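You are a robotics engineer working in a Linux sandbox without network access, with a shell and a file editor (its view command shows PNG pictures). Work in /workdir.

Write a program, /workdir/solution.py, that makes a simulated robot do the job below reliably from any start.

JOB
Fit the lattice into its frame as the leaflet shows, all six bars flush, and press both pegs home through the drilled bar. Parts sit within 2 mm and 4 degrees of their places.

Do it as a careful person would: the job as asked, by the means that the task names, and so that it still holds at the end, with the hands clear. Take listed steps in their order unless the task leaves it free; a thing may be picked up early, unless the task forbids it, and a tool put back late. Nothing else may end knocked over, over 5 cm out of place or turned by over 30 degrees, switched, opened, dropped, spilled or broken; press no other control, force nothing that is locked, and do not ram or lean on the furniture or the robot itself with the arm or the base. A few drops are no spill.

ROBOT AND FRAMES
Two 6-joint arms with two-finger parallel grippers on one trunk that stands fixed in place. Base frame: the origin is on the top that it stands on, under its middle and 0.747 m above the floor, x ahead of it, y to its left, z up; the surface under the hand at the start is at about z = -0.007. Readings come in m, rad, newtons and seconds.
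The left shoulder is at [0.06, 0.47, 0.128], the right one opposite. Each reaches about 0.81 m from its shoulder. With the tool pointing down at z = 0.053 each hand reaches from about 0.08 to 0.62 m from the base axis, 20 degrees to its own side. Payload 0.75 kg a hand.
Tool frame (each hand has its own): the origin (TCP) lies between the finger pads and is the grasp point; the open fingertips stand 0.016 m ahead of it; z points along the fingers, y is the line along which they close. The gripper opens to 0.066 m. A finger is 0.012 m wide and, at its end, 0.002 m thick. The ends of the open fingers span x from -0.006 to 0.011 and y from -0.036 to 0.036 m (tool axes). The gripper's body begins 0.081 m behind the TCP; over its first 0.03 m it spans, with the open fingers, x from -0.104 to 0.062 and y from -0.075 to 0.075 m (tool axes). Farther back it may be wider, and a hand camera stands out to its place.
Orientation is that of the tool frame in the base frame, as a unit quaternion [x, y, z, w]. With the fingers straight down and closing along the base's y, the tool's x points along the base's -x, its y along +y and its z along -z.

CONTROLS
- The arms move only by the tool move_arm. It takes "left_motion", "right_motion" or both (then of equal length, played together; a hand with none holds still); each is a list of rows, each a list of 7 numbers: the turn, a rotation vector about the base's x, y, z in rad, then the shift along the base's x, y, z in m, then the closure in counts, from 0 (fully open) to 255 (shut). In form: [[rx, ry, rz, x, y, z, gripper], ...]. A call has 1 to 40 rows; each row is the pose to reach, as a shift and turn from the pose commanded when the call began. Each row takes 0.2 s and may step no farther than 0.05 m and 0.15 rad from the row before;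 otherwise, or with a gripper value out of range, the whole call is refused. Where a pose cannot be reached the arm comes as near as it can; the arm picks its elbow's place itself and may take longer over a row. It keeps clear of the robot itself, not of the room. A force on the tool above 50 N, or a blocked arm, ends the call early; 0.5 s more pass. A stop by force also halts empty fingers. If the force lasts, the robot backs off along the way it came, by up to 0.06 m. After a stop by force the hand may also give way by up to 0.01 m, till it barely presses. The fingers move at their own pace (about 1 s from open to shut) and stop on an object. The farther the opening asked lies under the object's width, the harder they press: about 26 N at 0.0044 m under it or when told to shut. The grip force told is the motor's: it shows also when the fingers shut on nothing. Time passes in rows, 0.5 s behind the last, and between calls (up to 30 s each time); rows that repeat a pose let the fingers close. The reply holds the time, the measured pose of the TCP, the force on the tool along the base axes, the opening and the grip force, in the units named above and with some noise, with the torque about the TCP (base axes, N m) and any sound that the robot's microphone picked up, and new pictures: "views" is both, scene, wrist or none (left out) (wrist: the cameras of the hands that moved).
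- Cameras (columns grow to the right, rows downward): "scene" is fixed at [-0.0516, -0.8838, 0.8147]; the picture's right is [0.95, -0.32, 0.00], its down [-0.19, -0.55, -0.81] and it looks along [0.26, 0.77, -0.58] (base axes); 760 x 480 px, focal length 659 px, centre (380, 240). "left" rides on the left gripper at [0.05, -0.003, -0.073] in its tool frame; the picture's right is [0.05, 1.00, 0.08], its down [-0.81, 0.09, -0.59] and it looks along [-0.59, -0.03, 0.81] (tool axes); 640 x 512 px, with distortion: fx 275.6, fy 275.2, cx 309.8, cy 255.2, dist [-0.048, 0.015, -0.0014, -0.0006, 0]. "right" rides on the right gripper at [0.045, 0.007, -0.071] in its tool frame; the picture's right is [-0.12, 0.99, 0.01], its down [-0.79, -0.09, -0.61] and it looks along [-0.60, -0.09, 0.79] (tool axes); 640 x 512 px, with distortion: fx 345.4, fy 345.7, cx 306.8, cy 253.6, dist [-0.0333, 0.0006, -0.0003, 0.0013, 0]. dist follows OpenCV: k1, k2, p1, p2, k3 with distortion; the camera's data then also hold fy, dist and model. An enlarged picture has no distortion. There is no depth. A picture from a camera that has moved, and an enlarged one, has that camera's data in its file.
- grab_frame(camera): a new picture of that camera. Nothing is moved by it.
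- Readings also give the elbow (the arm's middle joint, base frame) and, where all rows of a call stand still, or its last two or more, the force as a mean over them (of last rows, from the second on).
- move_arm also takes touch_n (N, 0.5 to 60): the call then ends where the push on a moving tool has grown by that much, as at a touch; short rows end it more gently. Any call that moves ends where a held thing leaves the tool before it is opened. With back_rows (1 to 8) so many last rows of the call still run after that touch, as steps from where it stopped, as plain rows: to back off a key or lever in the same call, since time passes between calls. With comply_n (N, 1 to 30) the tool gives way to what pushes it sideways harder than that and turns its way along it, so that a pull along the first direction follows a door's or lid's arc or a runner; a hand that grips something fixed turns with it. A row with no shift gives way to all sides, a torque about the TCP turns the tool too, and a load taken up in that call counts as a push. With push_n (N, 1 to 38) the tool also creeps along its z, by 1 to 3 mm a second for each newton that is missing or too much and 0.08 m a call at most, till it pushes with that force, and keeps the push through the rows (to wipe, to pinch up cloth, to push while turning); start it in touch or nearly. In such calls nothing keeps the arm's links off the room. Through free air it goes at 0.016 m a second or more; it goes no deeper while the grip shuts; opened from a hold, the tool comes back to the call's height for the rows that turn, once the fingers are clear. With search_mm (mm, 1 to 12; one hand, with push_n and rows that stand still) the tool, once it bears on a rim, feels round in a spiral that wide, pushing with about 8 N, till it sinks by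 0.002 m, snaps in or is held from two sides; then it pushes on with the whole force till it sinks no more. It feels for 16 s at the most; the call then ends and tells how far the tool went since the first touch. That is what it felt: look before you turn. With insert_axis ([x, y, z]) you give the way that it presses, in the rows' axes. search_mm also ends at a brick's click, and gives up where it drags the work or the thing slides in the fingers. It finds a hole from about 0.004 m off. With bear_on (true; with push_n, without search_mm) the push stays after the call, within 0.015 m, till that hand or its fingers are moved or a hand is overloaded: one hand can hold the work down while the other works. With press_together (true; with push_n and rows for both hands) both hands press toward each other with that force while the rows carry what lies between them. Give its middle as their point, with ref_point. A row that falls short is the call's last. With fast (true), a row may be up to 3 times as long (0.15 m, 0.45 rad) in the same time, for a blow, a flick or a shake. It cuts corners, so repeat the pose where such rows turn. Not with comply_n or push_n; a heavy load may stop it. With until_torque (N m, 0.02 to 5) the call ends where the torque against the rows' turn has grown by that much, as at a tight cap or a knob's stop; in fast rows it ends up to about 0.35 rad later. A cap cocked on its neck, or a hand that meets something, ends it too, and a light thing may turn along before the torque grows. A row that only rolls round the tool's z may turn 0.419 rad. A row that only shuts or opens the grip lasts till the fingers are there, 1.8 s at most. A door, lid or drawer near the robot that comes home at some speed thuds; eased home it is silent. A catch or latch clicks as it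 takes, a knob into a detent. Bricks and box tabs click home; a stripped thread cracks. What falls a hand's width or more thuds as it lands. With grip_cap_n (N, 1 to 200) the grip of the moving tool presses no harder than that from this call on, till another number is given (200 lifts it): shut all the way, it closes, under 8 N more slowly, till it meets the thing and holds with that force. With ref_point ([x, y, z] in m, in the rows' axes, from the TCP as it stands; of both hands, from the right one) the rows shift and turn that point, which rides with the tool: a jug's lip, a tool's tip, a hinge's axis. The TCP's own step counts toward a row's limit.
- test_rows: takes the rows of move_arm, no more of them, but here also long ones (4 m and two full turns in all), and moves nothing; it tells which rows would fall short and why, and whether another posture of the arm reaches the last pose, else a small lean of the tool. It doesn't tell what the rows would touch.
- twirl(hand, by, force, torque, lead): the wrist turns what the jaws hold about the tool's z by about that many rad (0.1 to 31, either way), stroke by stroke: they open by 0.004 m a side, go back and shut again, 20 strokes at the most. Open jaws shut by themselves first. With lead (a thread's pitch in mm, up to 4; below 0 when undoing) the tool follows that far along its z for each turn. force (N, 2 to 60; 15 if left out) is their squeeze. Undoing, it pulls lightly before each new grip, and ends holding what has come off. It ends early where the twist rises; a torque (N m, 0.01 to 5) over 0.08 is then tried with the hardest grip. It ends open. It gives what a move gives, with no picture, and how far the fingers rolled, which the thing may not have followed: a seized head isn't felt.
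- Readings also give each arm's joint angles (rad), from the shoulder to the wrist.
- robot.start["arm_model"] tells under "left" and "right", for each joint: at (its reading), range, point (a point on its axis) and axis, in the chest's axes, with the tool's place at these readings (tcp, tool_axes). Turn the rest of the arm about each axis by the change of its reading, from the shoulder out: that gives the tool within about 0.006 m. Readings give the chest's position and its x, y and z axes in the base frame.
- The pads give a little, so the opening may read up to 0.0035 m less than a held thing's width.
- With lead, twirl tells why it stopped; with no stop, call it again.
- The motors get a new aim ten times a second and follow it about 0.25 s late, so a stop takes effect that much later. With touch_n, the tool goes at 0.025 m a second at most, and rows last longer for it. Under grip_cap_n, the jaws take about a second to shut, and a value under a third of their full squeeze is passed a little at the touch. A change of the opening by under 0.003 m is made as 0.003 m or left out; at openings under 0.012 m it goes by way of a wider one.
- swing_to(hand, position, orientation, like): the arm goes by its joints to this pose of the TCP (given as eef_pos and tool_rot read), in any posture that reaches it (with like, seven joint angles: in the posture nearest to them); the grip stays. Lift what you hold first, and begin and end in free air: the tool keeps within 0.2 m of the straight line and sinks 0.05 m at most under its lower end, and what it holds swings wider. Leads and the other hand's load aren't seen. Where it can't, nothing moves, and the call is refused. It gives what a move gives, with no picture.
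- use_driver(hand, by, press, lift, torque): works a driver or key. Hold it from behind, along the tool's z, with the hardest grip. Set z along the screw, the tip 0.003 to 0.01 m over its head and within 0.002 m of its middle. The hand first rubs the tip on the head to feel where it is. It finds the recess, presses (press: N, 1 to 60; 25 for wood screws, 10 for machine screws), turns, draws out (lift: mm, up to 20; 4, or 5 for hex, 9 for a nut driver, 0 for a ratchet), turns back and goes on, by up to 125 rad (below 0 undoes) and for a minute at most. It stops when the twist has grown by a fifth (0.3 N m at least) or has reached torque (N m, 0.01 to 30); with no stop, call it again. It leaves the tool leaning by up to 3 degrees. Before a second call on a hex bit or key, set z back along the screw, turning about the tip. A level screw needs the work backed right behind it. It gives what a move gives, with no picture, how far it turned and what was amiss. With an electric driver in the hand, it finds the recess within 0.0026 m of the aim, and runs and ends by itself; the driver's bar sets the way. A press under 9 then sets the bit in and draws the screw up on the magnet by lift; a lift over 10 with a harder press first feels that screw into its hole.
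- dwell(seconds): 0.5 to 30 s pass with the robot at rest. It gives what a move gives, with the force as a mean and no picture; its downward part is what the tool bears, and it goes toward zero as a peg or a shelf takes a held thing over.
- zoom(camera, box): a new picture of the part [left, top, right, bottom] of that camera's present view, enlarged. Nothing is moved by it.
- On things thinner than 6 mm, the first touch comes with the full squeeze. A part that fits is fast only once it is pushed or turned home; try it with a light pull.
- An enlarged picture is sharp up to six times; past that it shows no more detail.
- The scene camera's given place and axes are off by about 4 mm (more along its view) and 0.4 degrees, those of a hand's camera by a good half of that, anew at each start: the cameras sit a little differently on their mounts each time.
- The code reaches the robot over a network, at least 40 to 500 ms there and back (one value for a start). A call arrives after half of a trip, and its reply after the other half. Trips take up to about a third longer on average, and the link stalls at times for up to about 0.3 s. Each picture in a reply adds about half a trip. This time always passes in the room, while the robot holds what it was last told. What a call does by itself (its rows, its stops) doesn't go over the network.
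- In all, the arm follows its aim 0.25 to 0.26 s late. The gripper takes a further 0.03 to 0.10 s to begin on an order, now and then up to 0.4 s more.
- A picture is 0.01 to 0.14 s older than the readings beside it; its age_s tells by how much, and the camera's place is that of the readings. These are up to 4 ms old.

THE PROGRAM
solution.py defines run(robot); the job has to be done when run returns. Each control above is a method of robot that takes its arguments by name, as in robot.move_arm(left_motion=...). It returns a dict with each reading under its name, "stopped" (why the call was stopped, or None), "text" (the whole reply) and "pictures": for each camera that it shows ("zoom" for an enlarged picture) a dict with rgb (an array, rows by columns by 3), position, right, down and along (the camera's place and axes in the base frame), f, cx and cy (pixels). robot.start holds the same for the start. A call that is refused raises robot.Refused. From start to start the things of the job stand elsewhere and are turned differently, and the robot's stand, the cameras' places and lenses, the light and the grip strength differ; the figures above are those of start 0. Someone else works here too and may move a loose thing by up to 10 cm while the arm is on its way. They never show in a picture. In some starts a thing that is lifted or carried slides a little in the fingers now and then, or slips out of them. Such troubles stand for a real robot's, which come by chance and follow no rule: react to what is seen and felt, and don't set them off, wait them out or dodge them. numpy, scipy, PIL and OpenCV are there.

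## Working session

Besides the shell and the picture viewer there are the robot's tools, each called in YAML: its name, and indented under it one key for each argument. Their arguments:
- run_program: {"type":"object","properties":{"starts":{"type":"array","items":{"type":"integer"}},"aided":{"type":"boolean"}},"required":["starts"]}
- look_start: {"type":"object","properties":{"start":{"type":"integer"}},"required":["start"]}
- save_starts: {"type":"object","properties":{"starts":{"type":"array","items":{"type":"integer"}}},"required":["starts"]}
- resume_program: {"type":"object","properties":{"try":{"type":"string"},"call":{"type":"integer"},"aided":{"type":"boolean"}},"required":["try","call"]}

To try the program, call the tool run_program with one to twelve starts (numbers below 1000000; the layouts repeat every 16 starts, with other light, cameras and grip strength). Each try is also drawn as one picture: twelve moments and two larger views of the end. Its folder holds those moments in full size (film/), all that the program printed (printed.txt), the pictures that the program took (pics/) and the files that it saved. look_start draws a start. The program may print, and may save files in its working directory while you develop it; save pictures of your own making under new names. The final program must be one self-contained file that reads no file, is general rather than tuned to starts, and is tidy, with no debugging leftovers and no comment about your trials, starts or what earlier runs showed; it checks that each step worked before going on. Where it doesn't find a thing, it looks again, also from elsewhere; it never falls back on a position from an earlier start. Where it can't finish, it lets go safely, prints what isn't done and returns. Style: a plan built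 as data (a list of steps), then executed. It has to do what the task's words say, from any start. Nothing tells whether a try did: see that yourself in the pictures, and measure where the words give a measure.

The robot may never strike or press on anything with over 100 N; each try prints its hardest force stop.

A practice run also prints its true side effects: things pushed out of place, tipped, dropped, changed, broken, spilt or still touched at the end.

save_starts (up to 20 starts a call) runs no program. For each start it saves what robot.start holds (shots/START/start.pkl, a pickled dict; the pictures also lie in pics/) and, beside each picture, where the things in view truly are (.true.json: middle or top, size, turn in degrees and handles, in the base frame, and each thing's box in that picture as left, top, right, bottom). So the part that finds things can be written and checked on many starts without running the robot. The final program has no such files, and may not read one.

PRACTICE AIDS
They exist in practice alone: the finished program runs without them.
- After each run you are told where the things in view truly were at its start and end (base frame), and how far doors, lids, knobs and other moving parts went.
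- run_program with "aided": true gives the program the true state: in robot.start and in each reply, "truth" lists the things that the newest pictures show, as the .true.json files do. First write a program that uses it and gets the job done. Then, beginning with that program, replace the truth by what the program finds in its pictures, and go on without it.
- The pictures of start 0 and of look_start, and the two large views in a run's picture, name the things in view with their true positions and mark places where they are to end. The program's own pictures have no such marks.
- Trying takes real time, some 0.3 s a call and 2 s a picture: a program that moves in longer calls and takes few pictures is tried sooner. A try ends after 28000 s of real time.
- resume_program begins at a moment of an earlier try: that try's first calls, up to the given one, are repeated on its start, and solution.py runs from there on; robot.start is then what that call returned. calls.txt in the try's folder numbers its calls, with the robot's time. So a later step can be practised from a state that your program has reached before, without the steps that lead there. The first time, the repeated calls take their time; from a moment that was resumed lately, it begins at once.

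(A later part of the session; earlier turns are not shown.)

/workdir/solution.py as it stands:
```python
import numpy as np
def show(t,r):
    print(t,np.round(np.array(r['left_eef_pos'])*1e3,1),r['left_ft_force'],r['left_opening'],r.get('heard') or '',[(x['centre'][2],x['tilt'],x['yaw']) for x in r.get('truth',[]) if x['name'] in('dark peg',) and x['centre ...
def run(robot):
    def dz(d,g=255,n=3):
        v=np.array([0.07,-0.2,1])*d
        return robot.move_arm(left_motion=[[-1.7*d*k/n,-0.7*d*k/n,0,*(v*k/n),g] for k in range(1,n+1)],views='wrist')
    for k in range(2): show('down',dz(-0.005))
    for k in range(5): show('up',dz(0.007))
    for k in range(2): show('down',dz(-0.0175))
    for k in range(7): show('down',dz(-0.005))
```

```bash
cd /workdir && sh dev/build.sh && wc -l src/*.py solution.py && cat dev/build.sh && cat src/e_job.py
```

```text
    99 src/a_geo.py
   299 src/b_vis.py
   217 src/c_arm.py
   273 src/d_bench.py
   575 src/e_job.py
  1511 solution.py
  2974 total
cd /workdir; cat src/[a-z]_*.py $1 dev/log.py dev/wrap.py > solution.py; python3 -m py_compile solution.py


# ---------------------------------------------------------------- the work

CARRY_HEIGHT = 0.066
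LEANS = np.radians([-16, -8, 0, 8, 16, 23, 30, 36])
ENDS = (np.eye(4), flat(0, 0, 0, np.pi))
BAR_IN_HAND = (0.004, 0.001, 0.002, 0.002, 0.06, 0.006)
PEG_IN_HAND = (0.0015, 0.001, 0.002, 0.01, 0.03, 0.001)
PLAY_ALONG = dict.fromkeys(NAMES, 0.004) | {'brown': 0.0001, 'drilled': 0.0001}  # only notches show a shift along a bar
SLIPS = sorted(itertools.product(range(-1, 5), range(-5, 6)), key=lambda slip: abs(slip[0]) + abs(slip[1]))
PAD = np.array([0.002, 0, 0.008])  # the middle of the grip, in the tool's frame
Load = namedtuple('Load', 'arm kind source hold')
HAND_OUTLINE = np.array([[x, s * y, z] for s in (-1, 0, 1) for x, y, z in (
    (0, 0.036, 0.016), (0.035, 0.082, -0.08), (-0.035, 0.082, -0.08), (0, 0.082, -0.08), (0.064, 0.012, -0.07),
    (-0.104, 0.025, -0.1), (-0.104, 0.025, -0.15), (0.035, 0.035, -0.22), (-0.035, 0.035, -0.22))])


class Job:
    """The steps of the job. Each raises Trouble where its check fails."""

    def __init__(self, robot):
        self.arms = [Arm(robot, 'left'), Arm(robot, 'right')]
        self.bench = self.load = None
        self.out, self.looks = list(self.arms), 0

    # ---- getting about

    def ahead(self):
        """The frame's pose, turned so that its x axis points away from the robot."""
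        return flat(*self.bench.frame[:3, 3], wrap(yaw_of(self.bench.frame), np.pi / 2))

    def crowding(self, arm, T, leaflet=True):
        """A cost for the hand coming near its arm's foot, the mast, or the leaflet that leans behind the frame."""
        points = apply(T, HAND_OUTLINE)
        x, y, z = points.T
        room = [(points - arm.shoulder) @ unit((T[:3, 3] - arm.shoulder) * [1, 1, 0]) - 0.05 + (z > 0.18),
                np.hypot(x + 0.25 * np.maximum(z - 0.08, 0), y) - np.interp(z, (0.05, 0.12), (0.05, 0.025))]
        if leaflet:
            x, y, z = apply(inv(self.ahead()), points).T
            room.append(np.maximum.reduce([self.bench.side / 2 + 0.04 + 0.45 * z - x, np.abs(y) - 0.3, z - 0.27]))
        return (max(0, 0.04 - np.min(room)) / 0.015) ** 2

    def travel(self, arm, goal, look=False):
        """Takes the hand to a goal, high over the parts and crossing on the robot's side."""
        here = arm.tool
        z = max(0.12, min(here[2, 3], goal[2, 3]))
        way = [shifted(here, -here[:3, 2] * (z - here[2, 3]))] if here[2, 3] < z - 0.01 and norm(gap(goal, here)[:2]) > 0.05 else []
        if abs(goal[1, 3] - here[1, 3]) > 0.15 and goal[0, 3] > max(here[0, 3], 0.25) + 0.05:
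            way.append(pose(goal[:3, :3], [max(here[0, 3], 0.25), goal[1, 3], max(z, goal[2, 3])]))
        return arm.go(*way, goal, look=look)

    def engage(self, arm):
        """Parks every arm but this one."""
        for other in self.out:
            if other is not arm:
                self.travel(other, pose(hand_turn(-0.5 * other.sign), [0.26, 0.44 * other.sign, 0.24]))
        self.out = [arm] if arm else []

    def viewpoint(self, arm, target, distance, yaw):
        """A comfortable pose from which the camera looks down on the target."""
        def option(lean):
            x, y, _ = unit((target - arm.shoulder) * [1, 1, 0])
            R = turn(np.array([y, -x, 0]) * lean) @ hand_turn(yaw, -0.35)
            return pose(R, target - R @ apply(arm.lens, distance * unit(np.array([0, -0.15, 1]))))
        return option(min(np.arange(0.1, 0.8, 0.05), key=lambda lean: arm.strain(option(lean)) + 3 * lean))

    def look_at(self, arm, T, yaw, distance=0.29):
        self.engage(arm)
        arm.jaws = FULL_OPENING
        return self.travel(arm, self.viewpoint(arm, T[:3, 3], distance, yaw), look=True)

    # ---- looking

    def scan(self, arm):
        """Pictures of this arm's half of the table, from the outside inward, each time from a new line."""
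        self.engage(arm)
        arm.jaws = FULL_OPENING
        dx, dy = ((0, 0), (0.035, -0.04), (-0.025, 0.04))[self.looks % 3]
        stations = [pose(hand_turn(-arm.sign * np.pi / 2, lean), [0.27 + dx, arm.sign * (y + dy * (lean == 0)), 0.3])
                    for y, lean in ((0.62, 0), (0.48, 0), (0.35, 0), (0.22, 0), (0.13, 0.15))]
        return [self.travel(arm, T, look=True) for T in stations]

    def survey(self):
        """Finds the frame, calibrates both arms on it and finds the parts."""
        overview, sightings, frame = [], [], None
        for arm in self.arms:
            views = self.scan(arm)
            overview += views
            fits = [(view, *spot_frame(view)) for view in views[2:]]
            best = max((found for _, found, _ in fits), key=merit)
            if frame is None and best.support < 0.8:
                raise Trouble('the frame is not seen')
            frame = flat(*best.pose[:2, 3], 0.005, yaw_of(best.pose)) if frame is None else frame
            for yaw, distance in ((2.2, 0.3), (1.5, 0.27), (0.8, 0.34), (0.1, 0.3)):
                view = arm.go(self.viewpoint(arm, frame[:3, 3], distance, -arm.sign * yaw), look=True)
                fits.append((view, *spot_frame(view)))
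            say('sightings', np.round([f[1].support for f in fits], 2))
            fits = [(view, found, side) for view, found, side in fits if found.support > 0.8]
            if len(fits) < 4:
                raise Trouble(f'the {arm.name} camera does not see the frame well')
            for view, found, side in fits:
                quarters = np.round((yaw_of(frame) - yaw_of(found.pose)) / (np.pi / 2))
                seen = inv(view.pose) @ found.pose @ flat(0, 0, 0, quarters * np.pi / 2)
                sightings.append((view, pose(seen[:3, :3], seen[:3, 3] / side), found.cov))
        frame, side = calibrate(self.arms, sightings, frame, 0.24)
        close = [view for view, _, _ in sightings]
        for view in overview + close:
            view.pose = view.arm.camera(view.joints)[0]
        say('side', round(side, 4), [(a.bias, a.mount) for a in self.arms], frame)
        self.bench = Bench(frame, side, close)
        self.bench.take_stock(overview)

    # ---- taking and leaving

    def grasp(self, arm, kind, T, hold):
        """Goes down on a part from close above and grips it. Gives the hold as it turned out."""
        arm.go(T @ hold @ flat(0, 0, -0.018), step=0.006)
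        for near_enough in (0.003, 0.004, 0.005):
            arm.go(T @ hold, step=0.006)
            say('grasp', gap(arm.tool, T @ hold) * 1e3)
            if norm(gap(arm.tool, T @ hold)[:3]) < near_enough:
                break
        else:
            raise Trouble(f'the hand does not get to the {NAMES[kind]}')
        arm.grip(0)
        if abs(arm.opening + 0.001 - 2 * self.bench.shapes[kind].half[1]) > 0.0035:
            raise Trouble(f'the hand has no proper grip on the {NAMES[kind]}')
        x, _, z = apply(inv(T), arm.tool[:3, 3])
        return pose(hold[:3, :3], [x, 0, z])

    def in_hand(self, spread, others=()):
        """The tool's pose on the held part, which may have slid or pivoted, from the arm's latest picture."""
        arm, kind, _, hold = self.load
        reach, enough = (0.003, 0.6) if kind == 'peg' else (0.006, 0.92)
        best, best_rating = None, -1
        for slide, pivot in SLIPS:
            guess = arm.tool @ about(PAD, [0, 0.08 * pivot, 0]) @ inv(hold) @ flat(0, 0, 0.004 * slide)
            found = fit(self.bench.shapes[kind], guess, [arm.view], spread, others, reach, tinted=False)
            rating = found.support * (1 - 2 * (abs(slide) + abs(pivot)) / max(found.count, 1))
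            if rating > best_rating:
                best, best_rating = found, rating
            if best.support > enough:
                break
        say('held', best, arm.tool @ inv(hold))
        if best_rating < 0.55 or arm.opening < 0.003:
            raise Trouble(f'the {NAMES[kind]} is not seen in the hand')
        self.load = self.load._replace(hold=inv(best.pose) @ arm.tool)
        return self.load.hold

    def let_go(self, arm):
        arm.go(raised(arm.tool, 0.0005), touching=True)
        arm.grip(min(arm.opening + 0.011, FULL_OPENING))
        arm.go(raised(arm.tool, 0.04), step=0.01)

    def put_down(self, T):
        arm, _, _, hold = self.load
        here = arm.tool @ inv(hold)
        arm.go(flat(*here[:2, 3], T[2, 3] + CARRY_HEIGHT, yaw_of(here)) @ hold, step=0.01, touching=True)
        arm.go(*[S @ hold for S in self.bar_route(T, here)[-2::-1]], step=0.02)
        for z in (0.035, 0.02, 0.013):
            arm.go(arm.steer(raised(T, z) @ hold, T[:3, 3]), step=0.005)
        arm.go(arm.steer(T @ hold, T[:3, 3]), step=0.003, push=2)
        self.let_go(arm)

    # ---- bars

    def bar_hold(self, lean):
        """The tool's pose on a bar: near its middle, but clear of the bar that crosses there."""
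        bench = self.bench
        return pose(hand_turn(0, lean), [-0.085 * bench.side - 0.012 * np.sin(lean), 0, bench.height / 2 + 0.001])

    def bar_route(self, A, B):
        """A bar's poses between two places: drawn back from the leaflet, and round the arm's foot."""
        ahead, half = self.ahead(), self.bench.side / 2
        A, B = raised(A, CARRY_HEIGHT), raised(B, CARRY_HEIGHT)
        x, y, _ = A[:3, 3]
        lane = min(x, ahead[0, 3] - 0.01 - max(0, np.tan(yaw_of(ahead)) * (y - ahead[1, 3])))
        by_foot = abs(y) > 0.37
        lane = max(lane, 0.16 + half) if by_foot else lane
        along = A[:3, 0] / A[0, 0] if abs(A[0, 0]) > 0.8 else np.array([1.0, 0, 0])
        back = shifted(A, along * (lane - x))
        return [A, back] + [shifted(back, [0, np.sign(y) * 0.36 - back[1, 3], 0])] * int(by_foot) + [B]

    def plan_bar(self, T, goal):
        """The easiest way to take a bar from T to the goal: (cost, arm, hold, T, goal), ends chosen."""
        options = []
        for arm, lean, a, b in itertools.product(self.arms, LEANS, ENDS, ENDS):
            hold = self.bar_hold(lean)
            first, last = T @ a @ hold, goal @ b @ hold
            cost = 3 * lean ** 2 + abs(lean) + 0.3 * abs(sum(arm.bearings(first)) - sum(arm.bearings(last)))
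            cost += max(arm.strain(S @ hold) for S in self.bar_route(T @ a, goal @ b))
            cost += self.crowding(arm, last) + 2 * self.crowding(arm, first, leaflet=False)
            options.append((cost, arm, hold, T @ a, goal @ b))
        return min(options, key=lambda option: option[0])

    def pick_bar(self, arm, kind, T, hold):
        """Measures a bar from above and from close by, and lifts it. Gives its pose and the hold."""
        def checked(found):
            say('bar', found, T)
            if merit(found) < 0.75:
                raise Trouble(f'the {NAMES[kind]} is not where it was')
            return found.pose if spread is PROPPED else flat(*found.pose[:3, 3], yaw_of(found.pose))

        bench, shape = self.bench, self.bench.shapes[kind]
        spread = PROPPED if bench.is_propped(T) else ON_TABLE
        whole = self.look_at(arm, T, yaw_of(T @ hold))
        T = checked(fit_along(shape, T, [whole], spread, bench.surroundings(T)))
        if kind in BARS:
            bench.examined.append(Part(bench.sort_of(T, [whole]), T))
            if bench.examined[-1].kind != kind:
                raise Trouble(f'that is not a {NAMES[kind]}')
        arm.jaws = 2 * shape.half[1] + 0.014
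        close = arm.go(T @ hold @ flat(0, 0, -0.038), step=0.02, look=True)
        T = checked(fit(shape, T, [close], (PLAY_ALONG[kind], *spread[1:]), bench.surroundings(T), tinted=False))
        self.load = Load(arm, kind, T, self.grasp(arm, kind, T, hold))
        bench.take(T)
        arm.go(raised(T, 0.03) @ self.load.hold, step=0.01)
        return T, self.load.hold

    def seat_bar(self, arm, kind, seat):
        """Lowers one end into its notch, slides its shoulder against the rail and lets the other end down."""
        def tipped(end, pitch, slide, z):
            corner = np.array([end * (0.5 - LAP) * bench.side, 0, -height / 2])
            return bench.frame @ seat @ flat(end * slide, 0, z) @ about(corner, [0, end * pitch, 0]) @ hold

        def cost(end):
            drift = end * (bench.frame[:3, 3] - bench.origin) @ (bench.frame @ seat)[:3, 0]
            return min(arm.strain(tipped(end, pitch, 0, height)), 9) + 60 * drift + 2 * tried.count(end)

        bench, height, tried, first_hold = self.bench, self.bench.height, [], self.load.hold
        pitch, slide = (0.12, 0.003) if kind == 'pale' else (0.2, 0.0045)
        for _ in range(6):
            hold = self.in_hand((PLAY_ALONG[kind], *BAR_IN_HAND[1:]))
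            bench.follow_frame(arm.view, [(bench.shapes[kind], arm.tool @ inv(hold))])
            end, low = min((-1, 1), key=cost), height / 2 - 0.007
            arm.go(tipped(end, pitch, -slide, height + 0.014), step=0.008)
            for z in (0.007, 0.004, 0.003, 0.002):
                over = tipped(end, pitch, -slide, height + z)
                trim = arm.steer(over, (over @ inv(hold))[:3, 3]) @ inv(over)
                arm.go(trim @ over, step=0.003)
                aside = apply(inv(bench.frame @ seat), bench.ends(arm.tool @ inv(hold)))[:, 1]
                say('over', end, aside * 1e3, gap(arm.tool, over) * 1e3)
                if z < 0.005 and np.abs(aside).max() < 0.0005:
                    break
            arm.go(*[trim @ tipped(end, *stage) for stage in (
                (pitch, -slide, low), (0.62 * pitch, 0.7 * slide, low - 0.0005), (0, slide, low - 0.0015), (0, slide, 0))],
                step=0.002, push=9, look=True)
            T = arm.tool @ inv(self.in_hand(BAR_IN_HAND, [(bench.panel(), bench.frame)]))
            say('ends', bench.proud(T) * 1e3)
            if bench.proud(T).max() < 0.004:
                return
            tried.append(end)
            slide += 0.001
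            if first_hold[2, 3] - self.load.hold[2, 3] > 0.005:
                say('regrasp')
                self.let_go(arm)
                self.load = self.load._replace(hold=self.grasp(arm, kind, T, first_hold))
            arm.go(raised(arm.tool, height), step=0.006, touching=True)
            arm.go(raised(bench.frame @ seat, CARRY_HEIGHT) @ self.load.hold, step=0.012, look=True)
        raise Trouble(f'the {NAMES[kind]} does not go in')

    def pass_on(self, kind, T, goal, direct):
        """Lays a bar down nearer to the frame, where another has lain, if that makes its way easier."""
        options = []
        for spot in self.bench.free_spots():
            first = self.plan_bar(T, spot)
            options.append((first[0] + self.plan_bar(spot, goal)[0], *first[1:]))
        cost, arm, hold, start, spot = min(options, key=lambda option: option[0], default=[np.inf] * 5)
        say('relay', round(direct, 1), round(cost, 1))
        if cost + 2 >= direct:
< truncated lines 281-303 >
...m, hold) pairs."""
        options = []
        for x, y, yaw, roll in itertools.product((0.21, 0.25, 0.29), (-0.06, 0, 0.06), (55, 90, 125), (-55, -35, 35, 55)):
            T = flat(x, y, 0.15, grips[0][0].sign * np.radians(yaw)) @ pose(turn([np.radians(roll), 0, 0]))
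            if all((T @ hold)[2, 2] < -0.3 for _, hold in grips):
                options.append((sum(self.effort(arm, T @ hold @ flat(0, 0, -back))
                                    for arm, hold in grips for back in (0, 0.09)), T))
        cost, T = min(options, key=lambda option: option[0])
        say('meet', round(cost, 2), T[:3, 3], np.degrees(Rotation.from_matrix(T[:3, :3]).as_euler('xyz')))
        if cost == np.inf:
            raise Trouble('the hands cannot meet')
        return T

    def take_over(self, taker, kind, T, hold):
        """Takes the bar that the other hand holds at T."""
        giver, shape = self.load.arm, self.bench.shapes[kind]
        self.out, taker.jaws = [giver, taker], 0.045
        try:
            for distance, spread in ((0.09, (0.004, 0.008, 0.008, 0.02, 0.06, 0.06)), (0.04, (0.001, *PROPPED[1:]))):
                view = taker.go(T @ hold @ flat(0, 0, -distance), look=True)
                found = max((fit(shape, T @ flat(0, y, 0), [view], spread, reach=0.008, tinted=False)
                             for y in (0, -0.006, 0.006)), key=merit)
                say('bar', found, T)
                if merit(found) < 0.6:
                    raise Trouble(f'the {NAMES[kind]} is not seen in the other hand')
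                T = found.pose
            self.load = Load(taker, kind, raised(self.load.source, 0.004), self.grasp(taker, kind, T, hold))
        finally:
            idle = giver if self.load.arm is taker else taker
            idle.grip(0.045)
            idle.go(idle.tool @ flat(0, 0, -0.08), step=0.015)
            self.engage(self.load.arm)

    def fetch_toppled_bar(self, kind, T, goal):
        """Picks a bar that lies on its side, passes it to the other hand the right way up, and carries it over its goal."""
        bench, picks, fits = self.bench, [], []
        for arm, lean, end in itertools.product(self.arms, LEANS[LEANS > 0.2], ENDS):
            hold = end @ pose(hand_turn(0, lean), [-0.17 * bench.side, 0, WIDTH * bench.side / 2 + 0.005])
            picks.append((self.effort(arm, T @ hold) + lean, arm, hold, end))
            fits.append((self.effort(arm, goal @ end @ self.bar_hold(lean)) + lean, arm, self.bar_hold(lean), goal @ end))
        first, giver, grip, end = min(picks, key=lambda option: option[0])
        second, taker, hold, goal = min((option for option in fits if option[1] is not giver), key=lambda option: option[0])
        say('plan', 'toppled', giver.name, round(first + second, 2), np.degrees(np.arcsin(hold[0, 2])).round())
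        if first + second == np.inf:
            raise Trouble(f'the {NAMES[TOPPLED + kind]} is out of reach')
        upright = pose(turn([-np.pi / 2, 0, 0])) @ end @ ENDS[1]
        meeting = self.meeting_place([(giver, inv(upright) @ grip), (taker, hold)])
        T, grip = self.pick_bar(giver, TOPPLED + kind, T, grip)
        way = self.bar_route(T, meeting)[:-1]
        giver.go(*[S @ grip for S in way + [raised(way[-1], 0.05), meeting @ inv(upright)]], step=0.02, look=True)
        self.take_over(taker, kind, giver.tool @ inv(self.in_hand(BAR_IN_HAND)) @ upright, hold)
        taker.go(*[raised(goal, z) @ self.load.hold for z in (2 * CARRY_HEIGHT, CARRY_HEIGHT)], step=0.02, look=True)
        return goal

    def fit_bar(self, kind, count):
        """Fits a bar of this kind, so that count of them are in. Fallen bars come first, then the leftmost."""
        bench = self.bench
        if bench.count(kind) >= count:
            return
        state, T = max(bench.stock(kind), key=lambda p: p.pose[1, 3] + 2 * (p.kind != kind or bench.is_propped(p.pose)))
        side, fetch = (1, self.fetch_bar) if state == kind else (-np.sign(T[1, 3]), self.fetch_toppled_bar)
        place = max(bench.open_places(kind), key=lambda p: side * bench.goal(p)[1, 3])
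        goal = fetch(kind, T, bench.goal(place))
        arm = self.load.arm
        self.seat_bar(arm, kind, inv(bench.frame) @ goal)
        self.let_go(arm)
        if not any(bench.confirm(place, self.look_at(arm, bench.frame, -arm.sign * yaw)) for yaw in (1.4, 0.5, 2.2)):
            raise Trouble(f'the {NAMES[kind]} is not flush')

    # ---- pegs

    def peg_hold(self, lean):
        """The tool's pose on a peg: the fingertips a little below its top."""
        return pose(hand_turn(0, lean), [0, 0, self.bench.shapes['peg'].half[2] - 0.005]) @ flat(-0.002, 0, -0.01)

    def turn_round(self, arm, T, hold):
        """A peg can be held from any side: (cost, T turned to the easiest side)."""
        bearing = np.arctan2(*(T[:3, 3] - arm.shoulder)[1::-1])
        ways = [(flat(*T[:3, 3], bearing + a), a) for a in np.radians(np.arange(-135, 136, 15))]
        return min(((arm.strain(raised(S, 0.03) @ hold) + self.crowding(arm, S @ hold) + 0.1 * a * a, S) for S, a in ways),
                   key=lambda option: option[0])

    def plan_peg(self, T, goal):
        options = []
        for arm, lean in itertools.product(self.arms, np.radians([2, 10, 18, 26, 33, 40])):
            hold = self.peg_hold(lean)
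            (one, first), (two, last) = self.turn_round(arm, T, hold), self.turn_round(arm, goal, hold)
            options.append((one + two + 3 * (lean - 0.2) ** 2, arm, hold, first, last))
        return min(options, key=lambda option: option[0])

    def pick_peg(self, arm, T, hold):
        """Measures a peg in its block, twice, and draws it out. Gives its pose and the hold."""
        def checked(block, view):
            say('block', block, bench.block[0][1])
            guess = bench.move_block(block.pose) @ T
            peg = bench.fit_peg(guess, view, block.pose, reach=0.002, tinted=False)
            say('peg', peg, guess)
            if block.support < 0.7 or view is not whole and peg.support < 0.55:
                raise Trouble('the peg is not where it was')
            return flat(*peg.pose[:3, 3], yaw_of(T))

        bench, shape = self.bench, self.bench.shapes['block']
        whole = self.look_at(arm, bench.block[0][1], yaw_of(T), 0.2)
        T = checked(fit_along(shape, bench.block[0][1], [whole], ON_TABLE), whole)
        arm.jaws = 0.022
        close = arm.go(T @ hold @ flat(0, 0, -0.035), step=0.02, look=True)
        T = checked(fit(shape, bench.block[0][1], [close], ON_TABLE, tinted=False), close)
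        self.load = Load(arm, 'peg', T, self.grasp(arm, 'peg', T, hold))
        bench.take(T)
        arm.go(raised(T, 0.03) @ self.load.hold, step=0.005, touching=True)
        return T, self.load.hold

    def ease_off(self, arm):
        """Lifts the peg off the hole's catch, which would otherwise shoot it out when it is let go."""
        free = arm.tool[2, 3] + 0.002
        for lift in (0.003, 0.003, 0.004, 0.005):
            if arm.tool[2, 3] < free:
                arm.go(raised(arm.tool, lift), step=0.002, touching=True)
                say('eased', (arm.tool[2, 3] - free + 0.002) * 1e3, arm.force)

    def enter_hole(self, arm, seat):
        """Brings the held peg's foot over its hole and lets it sink in."""
        def foot():
            return apply(arm.tool @ inv(hold), [0, 0, -half]) - mouth

        bench, half = self.bench, self.bench.shapes['peg'].half[2]
        for offset in 0.0015 * np.array([(0, 0), (0, 0), (1, 0), (-1, 0), (0, 1), (0, -1), (2, 0), (-2, 0)]):
            arm.go(raised(bench.frame @ seat, bench.height + 0.009) @ self.load.hold, step=0.005, look=True)
            hold = self.in_hand(PEG_IN_HAND)
            bench.follow_frame(arm.view)
            over = bench.frame @ seat @ flat(*offset, bench.height)
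            mouth = apply(over, [0, 0, -half])
            for z in (0.0065, 0.0045, 0.003, 0.002, 0.0015, 0.001):
                arm.go(arm.steer(raised(over, z) @ hold, mouth), step=0.001)
                say('over', foot() * 1e3)
                if z <= 0.003 and norm(foot()[:2]) < 0.0007:
                    break
            arm.go(arm.steer(raised(over, -0.009) @ hold, mouth), step=0.001, touching=True)
            say('in', foot() * 1e3, arm.force)
            if foot()[2] < -0.0045:
                arm.go(arm.steer(raised(over, 0.006 - bench.height) @ hold, mouth), step=0.002, push=4)
                say('sunk', foot() * 1e3, arm.force)
                if foot()[2] < -0.01:
                    return self.ease_off(arm)
            arm.go(raised(arm.tool, 0.02), step=0.003, touching=True)
        raise Trouble('the peg does not go in')

    def set_peg(self, count):
        """Stands a peg in a hole of the drilled bar, so that count of them are in."""
        bench = self.bench
        if bench.count('peg') >= count:
            return
        place = max(bench.open_places('peg'), key=lambda p: norm(bench.goal(p)[:3, 3] - self.arms[0].shoulder))
        plans = [self.plan_peg(part.pose, bench.goal(place)) for part in bench.stock('peg')]
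        cost, arm, hold, T, goal = min(plans, key=lambda plan: plan[0])
        say('plan', 'peg', arm.name, round(cost, 2), np.degrees(np.arccos(-hold[2, 2])).round(), np.degrees([yaw_of(T), yaw_of(goal)]))
        if cost == np.inf:
            raise Trouble('the peg is out of reach')
        T, hold = self.pick_peg(arm, T, hold)
        seat = inv(bench.frame) @ goal
        bench.follow_frame(arm.go(raised(T, 0.05) @ hold, raised(goal, 0.06) @ hold, step=0.02, look=True))
        arm.go(raised(bench.frame @ seat, 0.046) @ self.in_hand(PEG_IN_HAND), step=0.005)
        self.enter_hole(arm, seat)
        self.let_go(arm)
        bench.filled.append(place)

    def press_peg(self, count):
        """Presses the latest peg with the shut fingertips, harder and harder, till it snaps home."""
        def snapped():
            return sum(arm.snaps for arm in self.arms) >= count

        self.set_peg(count)
        bench, place, options = self.bench, self.bench.filled[-1], []
        top = bench.shapes['peg'].half * [0, 0, 1]
        for arm, lean in itertools.product(self.arms, LEANS):
            hold = pose(hand_turn(0, lean), top) @ flat(-0.002, 0, -FINGERTIP)
            cost, T = self.turn_round(arm, bench.goal(place), hold)
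            options.append((cost + 3 * abs(lean) + 0.4 * (arm not in self.out), arm, inv(bench.frame) @ T @ hold))
        cost, arm, home = min(options, key=lambda option: option[0])
        say('plan', 'press', arm.name, round(cost, 2), np.degrees(np.arccos(-home[2, 2])).round())
        self.engage(arm)
        arm.jaws = 0
        bench.follow_frame(self.travel(arm, raised(bench.frame @ home, 0.06), look=True))
        if bench.gapes(place, arm.view):
            bench.filled.remove(place)
            raise Trouble('the peg is no longer in its hole')
        off = bench.peg_top(place, arm.view) - apply(bench.goal(place), top)
        bench.follow_frame(arm.go(raised(bench.frame @ home, 0.03), step=0.01, look=True))
        T = bench.frame @ home
        for z in (0.013, 0.009, 0.006, 0.005, 0.004):
            arm.go(arm.steer(raised(shifted(T, off), z), T[:3, 3]), step=0.002)
            say('above', gap(arm.tool, shifted(T, off)) * 1e3)
            if z <= 0.006 and norm(gap(arm.tool, shifted(T, off))[:2]) < 0.001:
                break
        with contextlib.suppress(Trouble):
            arm.go(arm.steer(shifted(T, [*off[:2] * 0.7, 0.002]), T[:3, 3]), step=0.002, push=3)
            for _ in range(16):
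                say('pressed', gap(arm.tool, T) * 1e3, arm.force)
                if snapped() or arm.force[2] > 44 or gap(arm.tool, T)[2] < -0.003:
                    break
                arm.bear_down(3)
            if snapped() and arm.force[2] < 18:
                arm.bear_down(6)
        rise, force = gap(arm.tool, T)[2], arm.force
        arm.go(raised(arm.tool, 0.04), step=0.008, touching=True)
        say('pressed', np.array([0, 0, rise]) * 1e3, force, snapped())
        if not snapped() or rise > 0.006:
            raise Trouble('the peg is not home')

    # ---- ending

    def inspect(self):
        """Looks the finished panel over."""
        arm = self.arms[self.looks % 2]
        self.bench.follow_frame(self.look_at(arm, self.bench.frame, -arm.sign * 1.4))
        for place in self.bench.filled:
            if place.kind != 'peg' and not self.bench.is_flush(place, arm.view):
                raise Trouble(f'a {NAMES[place.kind]} does not look flush')

    def free_hands(self):
        """Puts back what a hand holds, and lifts the hands clear."""
        if self.load and self.load.arm.holds():
            with contextlib.suppress(Trouble):
                self.put_down(self.load.source)
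        for arm in self.out:
            if arm.tool[2, 3] < 0.09:
                self.let_go(arm)

    def start_over(self):
        """Frees the hands and looks at the whole table again."""
        self.free_hands()
        self.looks += 1
        if self.bench:
            self.bench.take_stock([view for arm in self.arms for view in self.scan(arm)])

    def withdraw(self):
        self.free_hands()
        self.engage(None)


# ---------------------------------------------------------------- the plan

Step = namedtuple('Step', 'title action arguments', defaults=[()])
PLAN = [
    Step('find the frame and the parts', Job.survey),
    Step('fit the first pale bar', Job.fit_bar, ('pale', 1)),
    Step('fit the second pale bar', Job.fit_bar, ('pale', 2)),
    Step('fit the third pale bar', Job.fit_bar, ('pale', 3)),
    Step('fit the first brown bar', Job.fit_bar, ('brown', 1)),
    Step('fit the second brown bar', Job.fit_bar, ('brown', 2)),
    Step('fit the drilled bar', Job.fit_bar, ('drilled', 1)),
    Step('set the first peg', Job.set_peg, (1,)),
    Step('press the first peg home', Job.press_peg, (1,)),
    Step('set the second peg', Job.set_peg, (2,)),
    Step('press the second peg home', Job.press_peg, (2,)),
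    Step('check that all bars are flush', Job.inspect),
]
LAST_STEP = Step('take the hands away', Job.withdraw)
ATTEMPTS = 5


def carry_out(robot, job, step):
    """Tries a step till its checks pass. Tells whether they did."""
    for attempt in range(ATTEMPTS):
        try:
            if attempt and step is not LAST_STEP:
                job.start_over()
            step.action(job, *step.arguments)
            return True
        except (Trouble, robot.Refused) as trouble:
            say('TROUBLE', trouble)
            print(f'Trying to {step.title}: {trouble}')
    return False


def run(robot):
    job = Job(robot)
    left_over = list(itertools.dropwhile(lambda step: carry_out(robot, job, step), PLAN))
    if not carry_out(robot, job, LAST_STEP):
        left_over.append(LAST_STEP)
    say('NOT' if left_over else 'DONE')
    print('Not done: ' + '; '.join(step.title for step in left_over) if left_over else 'All steps are done.')
```

```bash
cd /workdir && cat src/a_geo.py src/c_arm.py
```

```text
"""Fits a six-bar lattice into its frame and pegs it.

The hand cameras map the table and calibrate both arms against the frame. Every part is then
measured from close by, picked, measured again in the hand, seated and checked in a picture.
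"""
import contextlib
import itertools
from collections import namedtuple

import cv2
import numpy as np
from scipy.spatial.transform import Rotation

# Proportions of the kit, as fractions of the frame's side. The side itself is measured.
WIDTH, HEIGHT, RAIL, SPACING, NOTCH, LAP = 0.0634, 0.0975, 0.0761, 0.229, 0.0652, 0.0768
UPPER_CUT, LOWER_CUT = 0.0483, 0.0499
HOLE_AT, HOLE_RADIUS, PEG_RADIUS, PEG_LENGTH = 0.462, 0.0168, 0.016, 0.144
BLOCK, PEG_AT, PEG_FOOT = (0.339, 0.153, 0.085), 0.085, 0.0425

BARS = ('pale', 'brown', 'drilled')
TOPPLED = 'toppled '  # put before the kind of a bar that lies on its side
NAMES = {state + kind: f'{state}{kind} bar' for state in ('', TOPPLED) for kind in BARS}
NAMES.update(peg='peg', block='peg block', frame='frame')


class Trouble(Exception):
    """A step did not work out."""


# ---------------------------------------------------------------- poses (4 x 4 matrices)

def turn(vector):
    return cv2.Rodrigues(np.asarray(vector, float))[0]


def turn_of(R):
    return Rotation.from_matrix(R).as_rotvec()


def pose(R, p=(0, 0, 0)):
    T = np.eye(4)
    T[:3, :3], T[:3, 3] = R, p
    return T


def flat(x, y, z, yaw=0.0):
    return pose(turn([0, 0, yaw]), [x, y, z])


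def inv(T):
    return pose(T[:3, :3].T, -T[:3, :3].T @ T[:3, 3])


def apply(T, points):
    return np.asarray(points) @ T[:3, :3].T + T[:3, 3]


def shifted(T, shift):
    return pose(T[:3, :3], T[:3, 3] + shift)


def raised(T, dz):
    return shifted(T, [0, 0, dz])


def nudged(T, step):
    """T after a shift step[:3] and a turn step[3:] about its own origin, both in base axes."""
    return pose(turn(step[3:]) @ T[:3, :3], T[:3, 3] + step[:3])


def about(point, vector):
    """The motion that turns about a point."""
    return pose(turn(vector), point - turn(vector) @ point)


def gap(A, B):
    """The step that nudges B to A."""
    return np.r_[A[:3, 3] - B[:3, 3], turn_of(A[:3, :3] @ B[:3, :3].T)]


def yaw_of(T):
    return np.arctan2(-T[0, 1], T[1, 1])


def wrap(angle, period=2 * np.pi):
    return (angle + period / 2) % period - period / 2


def norm(v):
    return np.linalg.norm(v, axis=-1)


def unit(v):
    return v / (norm(v)[..., None] + 1e-12)


def hand_turn(yaw, lean=0.0):
    """A hand that points down, its camera looking along yaw, its fingers swung that way by lean."""
    return turn([0, 0, yaw]) @ turn([0, -lean, 0]) @ np.diag([-1.0, 1.0, -1.0])


# ---------------------------------------------------------------- the arms

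JOINTS = [0, 1, 3, 4, 5, 6]
SAG = np.array([0, 0.014, 0.02, 0, -0.004, 0])  # where the soft joints rest, against their command
DRAG = np.array([0.004, 0.003, 0.008, 0.0015, 0.002, 0.003])  # how far friction holds them back
DRAG_BY_REACH = np.array([0, 0.03, 0, 0, 0, 0])
STIFFNESS = np.array([170, 170, 160, 80, 80, 80])  # N m per rad
FULL_OPENING, HAND_LENGTH, FINGERTIP = 0.066, 0.2, 0.016
FINGER = np.array([(0.004, y, z) for y, z in (
    (0.002, 0.018), (0.006, 0.018), (0.036, -0.017), (0.062, -0.02), (0.062, -0.062), (0.004, -0.062))])
BETWEEN_FINGERS = np.array([(0.004, -1, -0.062), (0.004, 1, -0.062), (0.004, 1, 0.06), (0.004, -1, 0.06)])
EASY_REACH, FULL_REACH = 0.52, 0.597  # from the shoulder to the wrist


class Arm:
    """One arm: its calibrated kinematics, and moves that allow for its sag and friction."""

    def __init__(self, robot, name):
        self.robot, self.name, self.sign = robot, name, 1 if name == 'left' else -1
        start = robot.start
        model, chest = start['arm_model'][name], np.array(start['chest position'])
        self.rest, self.range, points, axes = [np.array(model[key], float)[JOINTS]
                                               for key in ('at', 'range', 'point', 'axis')]
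        self.points, self.axes = points + chest, unit(axes)
        self.shoulder = self.points[1]
        self.tip = pose(Rotation.from_matrix(np.transpose(model['tool_axes'])).as_matrix(), model['tcp'] + chest)
        self.bias, self.mount, self.sag = np.zeros(6), np.zeros(6), SAG.copy()
        self.lens = inv(self.read_pose(start)) @ View(start['pictures'][name]).pose
        self.jaws, self.snaps = FULL_OPENING, 0
        self.note(start)
        self.command = self.forward(self.joints - SAG)[0]

    def read_pose(self, reply):
        return pose(Rotation.from_quat(reply[self.name + '_tool_rot']).as_matrix(), reply[self.name + '_eef_pos'])

    def note(self, reply):
        """Takes in the readings of a reply, and its picture if it has one."""
        picture = reply.get('pictures', {}).get(self.name)
        self.view = View(picture) if picture else None
        read = self.view.pose @ inv(self.lens) if picture else self.read_pose(reply)
        self.joints = self.inverse(read, np.array(reply[self.name + '_joint angles'])[JOINTS])
        self.opening, self.force = reply[self.name + '_opening'], np.array(reply[self.name + '_ft_force'])
        self.snaps += 'snap' in str(reply.get('heard'))
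        if picture:
            half = self.opening / 2
            self.view.mask(apply(read, BETWEEN_FINGERS * [1, half + 0.002, 1]), False)
            for side in (-1, 1):
                self.view.mask(apply(read, (FINGER + [0, half, 0]) * [1, side, 1]), True)
            self.view.arm, self.view.joints, self.view.pose = self, self.joints, self.camera(self.joints)[0]

    @property
    def tool(self):
        return self.forward(self.joints + self.bias)[0]

    def forward(self, joints):
        """The tool's pose at these joint angles, and how it moves with each."""
        R, t, axes, points = np.eye(3), np.zeros(3), [], []
        for axis, point, angle in zip(self.axes, self.points, joints - self.rest):
            axes.append(R @ axis)
            points.append(R @ point + t)
            R = R @ turn(axis * angle)
            t = points[-1] - R @ point
        T = pose(R, t) @ self.tip
        return T, np.hstack([np.cross(axes, T[:3, 3] - points), axes]).T

    def camera(self, joints):
        """The camera's true pose at these readings, and how it moves with bias and mount."""
        T, motion = self.forward(joints + self.bias)
        C = T @ nudged(self.lens, self.mount)
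        motion[:3] += np.cross(motion[3:].T, C[:3, 3] - T[:3, 3]).T
        return C, np.hstack([motion, np.kron(np.eye(2), T[:3, :3])])

    def wrist(self, T):
        """From the shoulder to the wrist."""
        return T[:3, 3] - HAND_LENGTH * T[:3, 2] - self.shoulder

    def bearings(self, T):
        """The way the arm points, and how far the hand is twisted against that."""
        x, y, _ = self.wrist(T)
        return np.arctan2(y, x), wrap(yaw_of(T) - np.arctan2(y, x))

    def inverse(self, T, joints=None):
        wrist = self.wrist(T)
        T = shifted(T, unit(wrist) * min(0, FULL_REACH + 0.006 - norm(wrist)))
        if joints is None:
            bearing, twist = self.bearings(T)
            bend = np.arccos(min(norm(wrist) / (FULL_REACH + 0.009), 0.98))
            slope, dip = np.arccos(unit(wrist)[2]), np.arctan2(T[:2, 2] @ unit(wrist[:2]), -T[2, 2])
            joints = np.array([-self.sign * bearing, slope - bend - 0.2, 2 * bend + 0.2, 0,
                               max(np.pi - dip - slope - bend, 0.4), self.sign * twist])
        for _ in range(25):
            reached, motion = self.forward(joints)
            step = np.linalg.solve(motion.T @ motion + 1e-6 * np.eye(6), motion.T @ gap(T, reached))
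            joints = joints + step * 0.3 / max(np.abs(step).max(), 0.3)
            joints[2] = max(joints[2], 0.25)
            if np.abs(step).max() < 1e-3:
                break
        return joints

    def strain(self, T):
        """How awkward a pose is for this arm; infinite where it is out of reach."""
        reach = norm(self.wrist(T))
        if reach > FULL_REACH or norm(self.wrist(T)[:2]) < 0.105:
            return np.inf
        joints = self.inverse(T)
        if joints[4] < 0.3 or (joints < self.range[:, 0] + 0.12).any() or (joints > self.range[:, 1] - 0.12).any():
            return np.inf
        return (max(0, reach - EASY_REACH) / 0.06) ** 3 + (joints[5] / 3) ** 2 + 4 * max(0, 0.8 - joints[4]) ** 2

    def line(self, A, B, step):
        """Poses on the straight way from A to B, the hand twisting the way that the wrist allows."""
        a, b = sum(self.bearings(A)), sum(self.bearings(B))
        lean = turn([0, 0, -a]) @ A[:3, :3]
        tilt = turn_of(turn([0, 0, -b]) @ B[:3, :3] @ lean.T)
        shift = B[:3, 3] - A[:3, 3]
        count = int(max(norm(shift), np.hypot(b - a, norm(tilt)) / 3.5) / step) + 1
        return [pose(turn([0, 0, a + (b - a) * s]) @ turn(tilt * s) @ lean, A[:3, 3] + shift * s)
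                for s in np.arange(1, count + 1) / count]

    def play(self, commands, **options):
        """Sends commanded poses as rows, split so as to keep within the limits of a row and a call."""
        commands = list(commands)
        closure = float(np.clip(255 * (1 - self.jaws / FULL_OPENING), 0, 255))
        while commands:
            rows, last = [], self.command
            while commands and len(rows) < 40 and norm(gap(last, self.command)[3:]) < 2.8:
                step = gap(commands[0], last)
                parts = np.ceil(max(norm(step[:3]) / 0.048, norm(step[3:]) / 0.13))
                last = nudged(last, step / parts) if parts > 1 else commands.pop(0)
                rows.append(np.roll(gap(last, self.command), 3).tolist() + [closure])
            reply = self.robot.move_arm(**{self.name + '_motion': rows}, **({} if commands else options))
            self.command = last
            self.note(reply)
            if reply['stopped']:
                self.sag, self.command = SAG.copy(), self.forward(self.joints - SAG)[0]
                raise Trouble(f"the {self.name} arm stopped: {reply['stopped']}")

    def go(self, *goals, step=0.03, touching=False, push=0, look=False):
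        """Moves through true tool poses, then presses down with up to push newtons.

        In free air it learns the joints' sag from where they end.
        """
        joints = self.joints + self.bias
        drag = DRAG + DRAG_BY_REACH * max(0, norm((goals[-1][:3, 3] - self.shoulder)[:2]) - 0.24)
        lead = np.clip((self.inverse(self.command, self.joints) - self.joints + self.sag) / drag, -1, 1)
        gain = 1 if norm(gap(goals[-1], self.tool)[:3]) > 0.012 else 0.6
        travel, commands = np.zeros(6), []
        for A, B in zip((self.tool,) + goals, goals):
            for T in self.line(A, B, step):
                change = self.inverse(T, joints) - joints
                joints = joints + change
                lead, travel = np.clip(lead + change / 0.001, -1, 1), np.clip(travel + change / 0.005, -1, 1)
                aim = joints - self.bias - self.sag + drag * lead
                commands.append(self.forward(aim)[0])
        give = -self.forward(joints)[1][2] / STIFFNESS
        commands += [self.forward(aim + give * force)[0] for force in np.arange(push, 0, -1.5)[::-1]]
        self.play(commands + commands[-1:] * (2 * look), **({'views': 'wrist'} if look else {}))
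        if not (touching or push or self.force[2] > 14):
            lag = self.joints - aim
            sag = np.where(np.abs(travel) > 0.99, lag + drag * travel, np.clip(self.sag, lag - drag, lag + drag))
            self.sag = self.sag + gain * (sag - self.sag)
            if np.abs(self.sag - SAG).max() > 0.15:
                self.sag, self.command = SAG.copy(), self.forward(self.joints - SAG)[0]
        return self.view

    def bear_down(self, force):
        """Presses down by this many newtons more."""
        aim, give = self.inverse(self.command, self.joints), -self.forward(self.joints)[1][2] / STIFFNESS
        self.play([self.forward(aim + give * force * share)[0] for share in (0.25, 0.5, 0.75, 1)])

    def steer(self, goal, point):
        """The goal, tilted about a point so that the fine wrist joints make the sideways correction."""
        error = (self.wrist(self.tool) - self.wrist(goal)) * [1, 1, 0]
        lever = self.wrist(goal) + self.shoulder - point
        tilt = np.clip(np.cross([0, 0, 1], error) / lever[2], -0.025, 0.025)
        return about(point, tilt) @ goal

    def grip(self, opening):
        self.jaws = opening
        self.play([self.command] * 2)

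    def holds(self):
        """Whether something keeps the fingers from shutting."""
        self.play([self.command] * 4)
        return self.jaws == 0 and self.opening > 0.003


def calibrate(arms, sightings, frame, side):
    """Finds the joints' and cameras' offsets, with the frame's pose and side, from sightings of it.

    A sighting holds a view, the frame's pose in that camera for a side of 1, and its covariance.
    """
    spread = np.r_[np.tile([0.03] * 6 + [0.003] * 3 + [0.004] * 3, 2), np.ones(5)]
    wobble = np.diag([0.0005 ** 2] * 3 + [0.002 ** 2] * 3)
    for _ in range(5):
        offsets = np.concatenate([np.r_[arm.bias, arm.mount] for arm in arms] + [np.zeros(5)])
        information, pull = np.diag(spread ** -2), -offsets / spread ** 2
        for view, seen, cov in sightings:
            camera, camera_motion = view.arm.camera(view.joints)
            T = camera @ pose(seen[:3, :3], seen[:3, 3] * side)
            ray, lever, motion = T[:3, 3] - camera[:3, 3], np.eye(6), np.zeros((6, 29))
            lever[:3, 3:] = np.cross(np.eye(3), ray).T
            first = 12 * arms.index(view.arm)
            motion[:, first:first + 12] = lever @ camera_motion
            motion[[0, 1, 2, 5], [24, 25, 26, 27]] = -1
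            motion[:3, 28] = ray
            error, weight = gap(T, frame), np.linalg.inv(cov + lever @ wobble @ lever.T)
            weight /= 1 + error @ weight @ error / 20
            information += motion.T @ weight @ motion
            pull -= motion.T @ weight @ error
        step = np.linalg.solve(information, pull)
        for arm, part in zip(arms, step[:24].reshape(2, 2, 6)):
            arm.bias, arm.mount = arm.bias + part[0], arm.mount + part[1]
        frame, side = nudged(frame, np.r_[step[24:27], 0, 0, step[27]]), side * (1 + step[28])
    return frame, side
```

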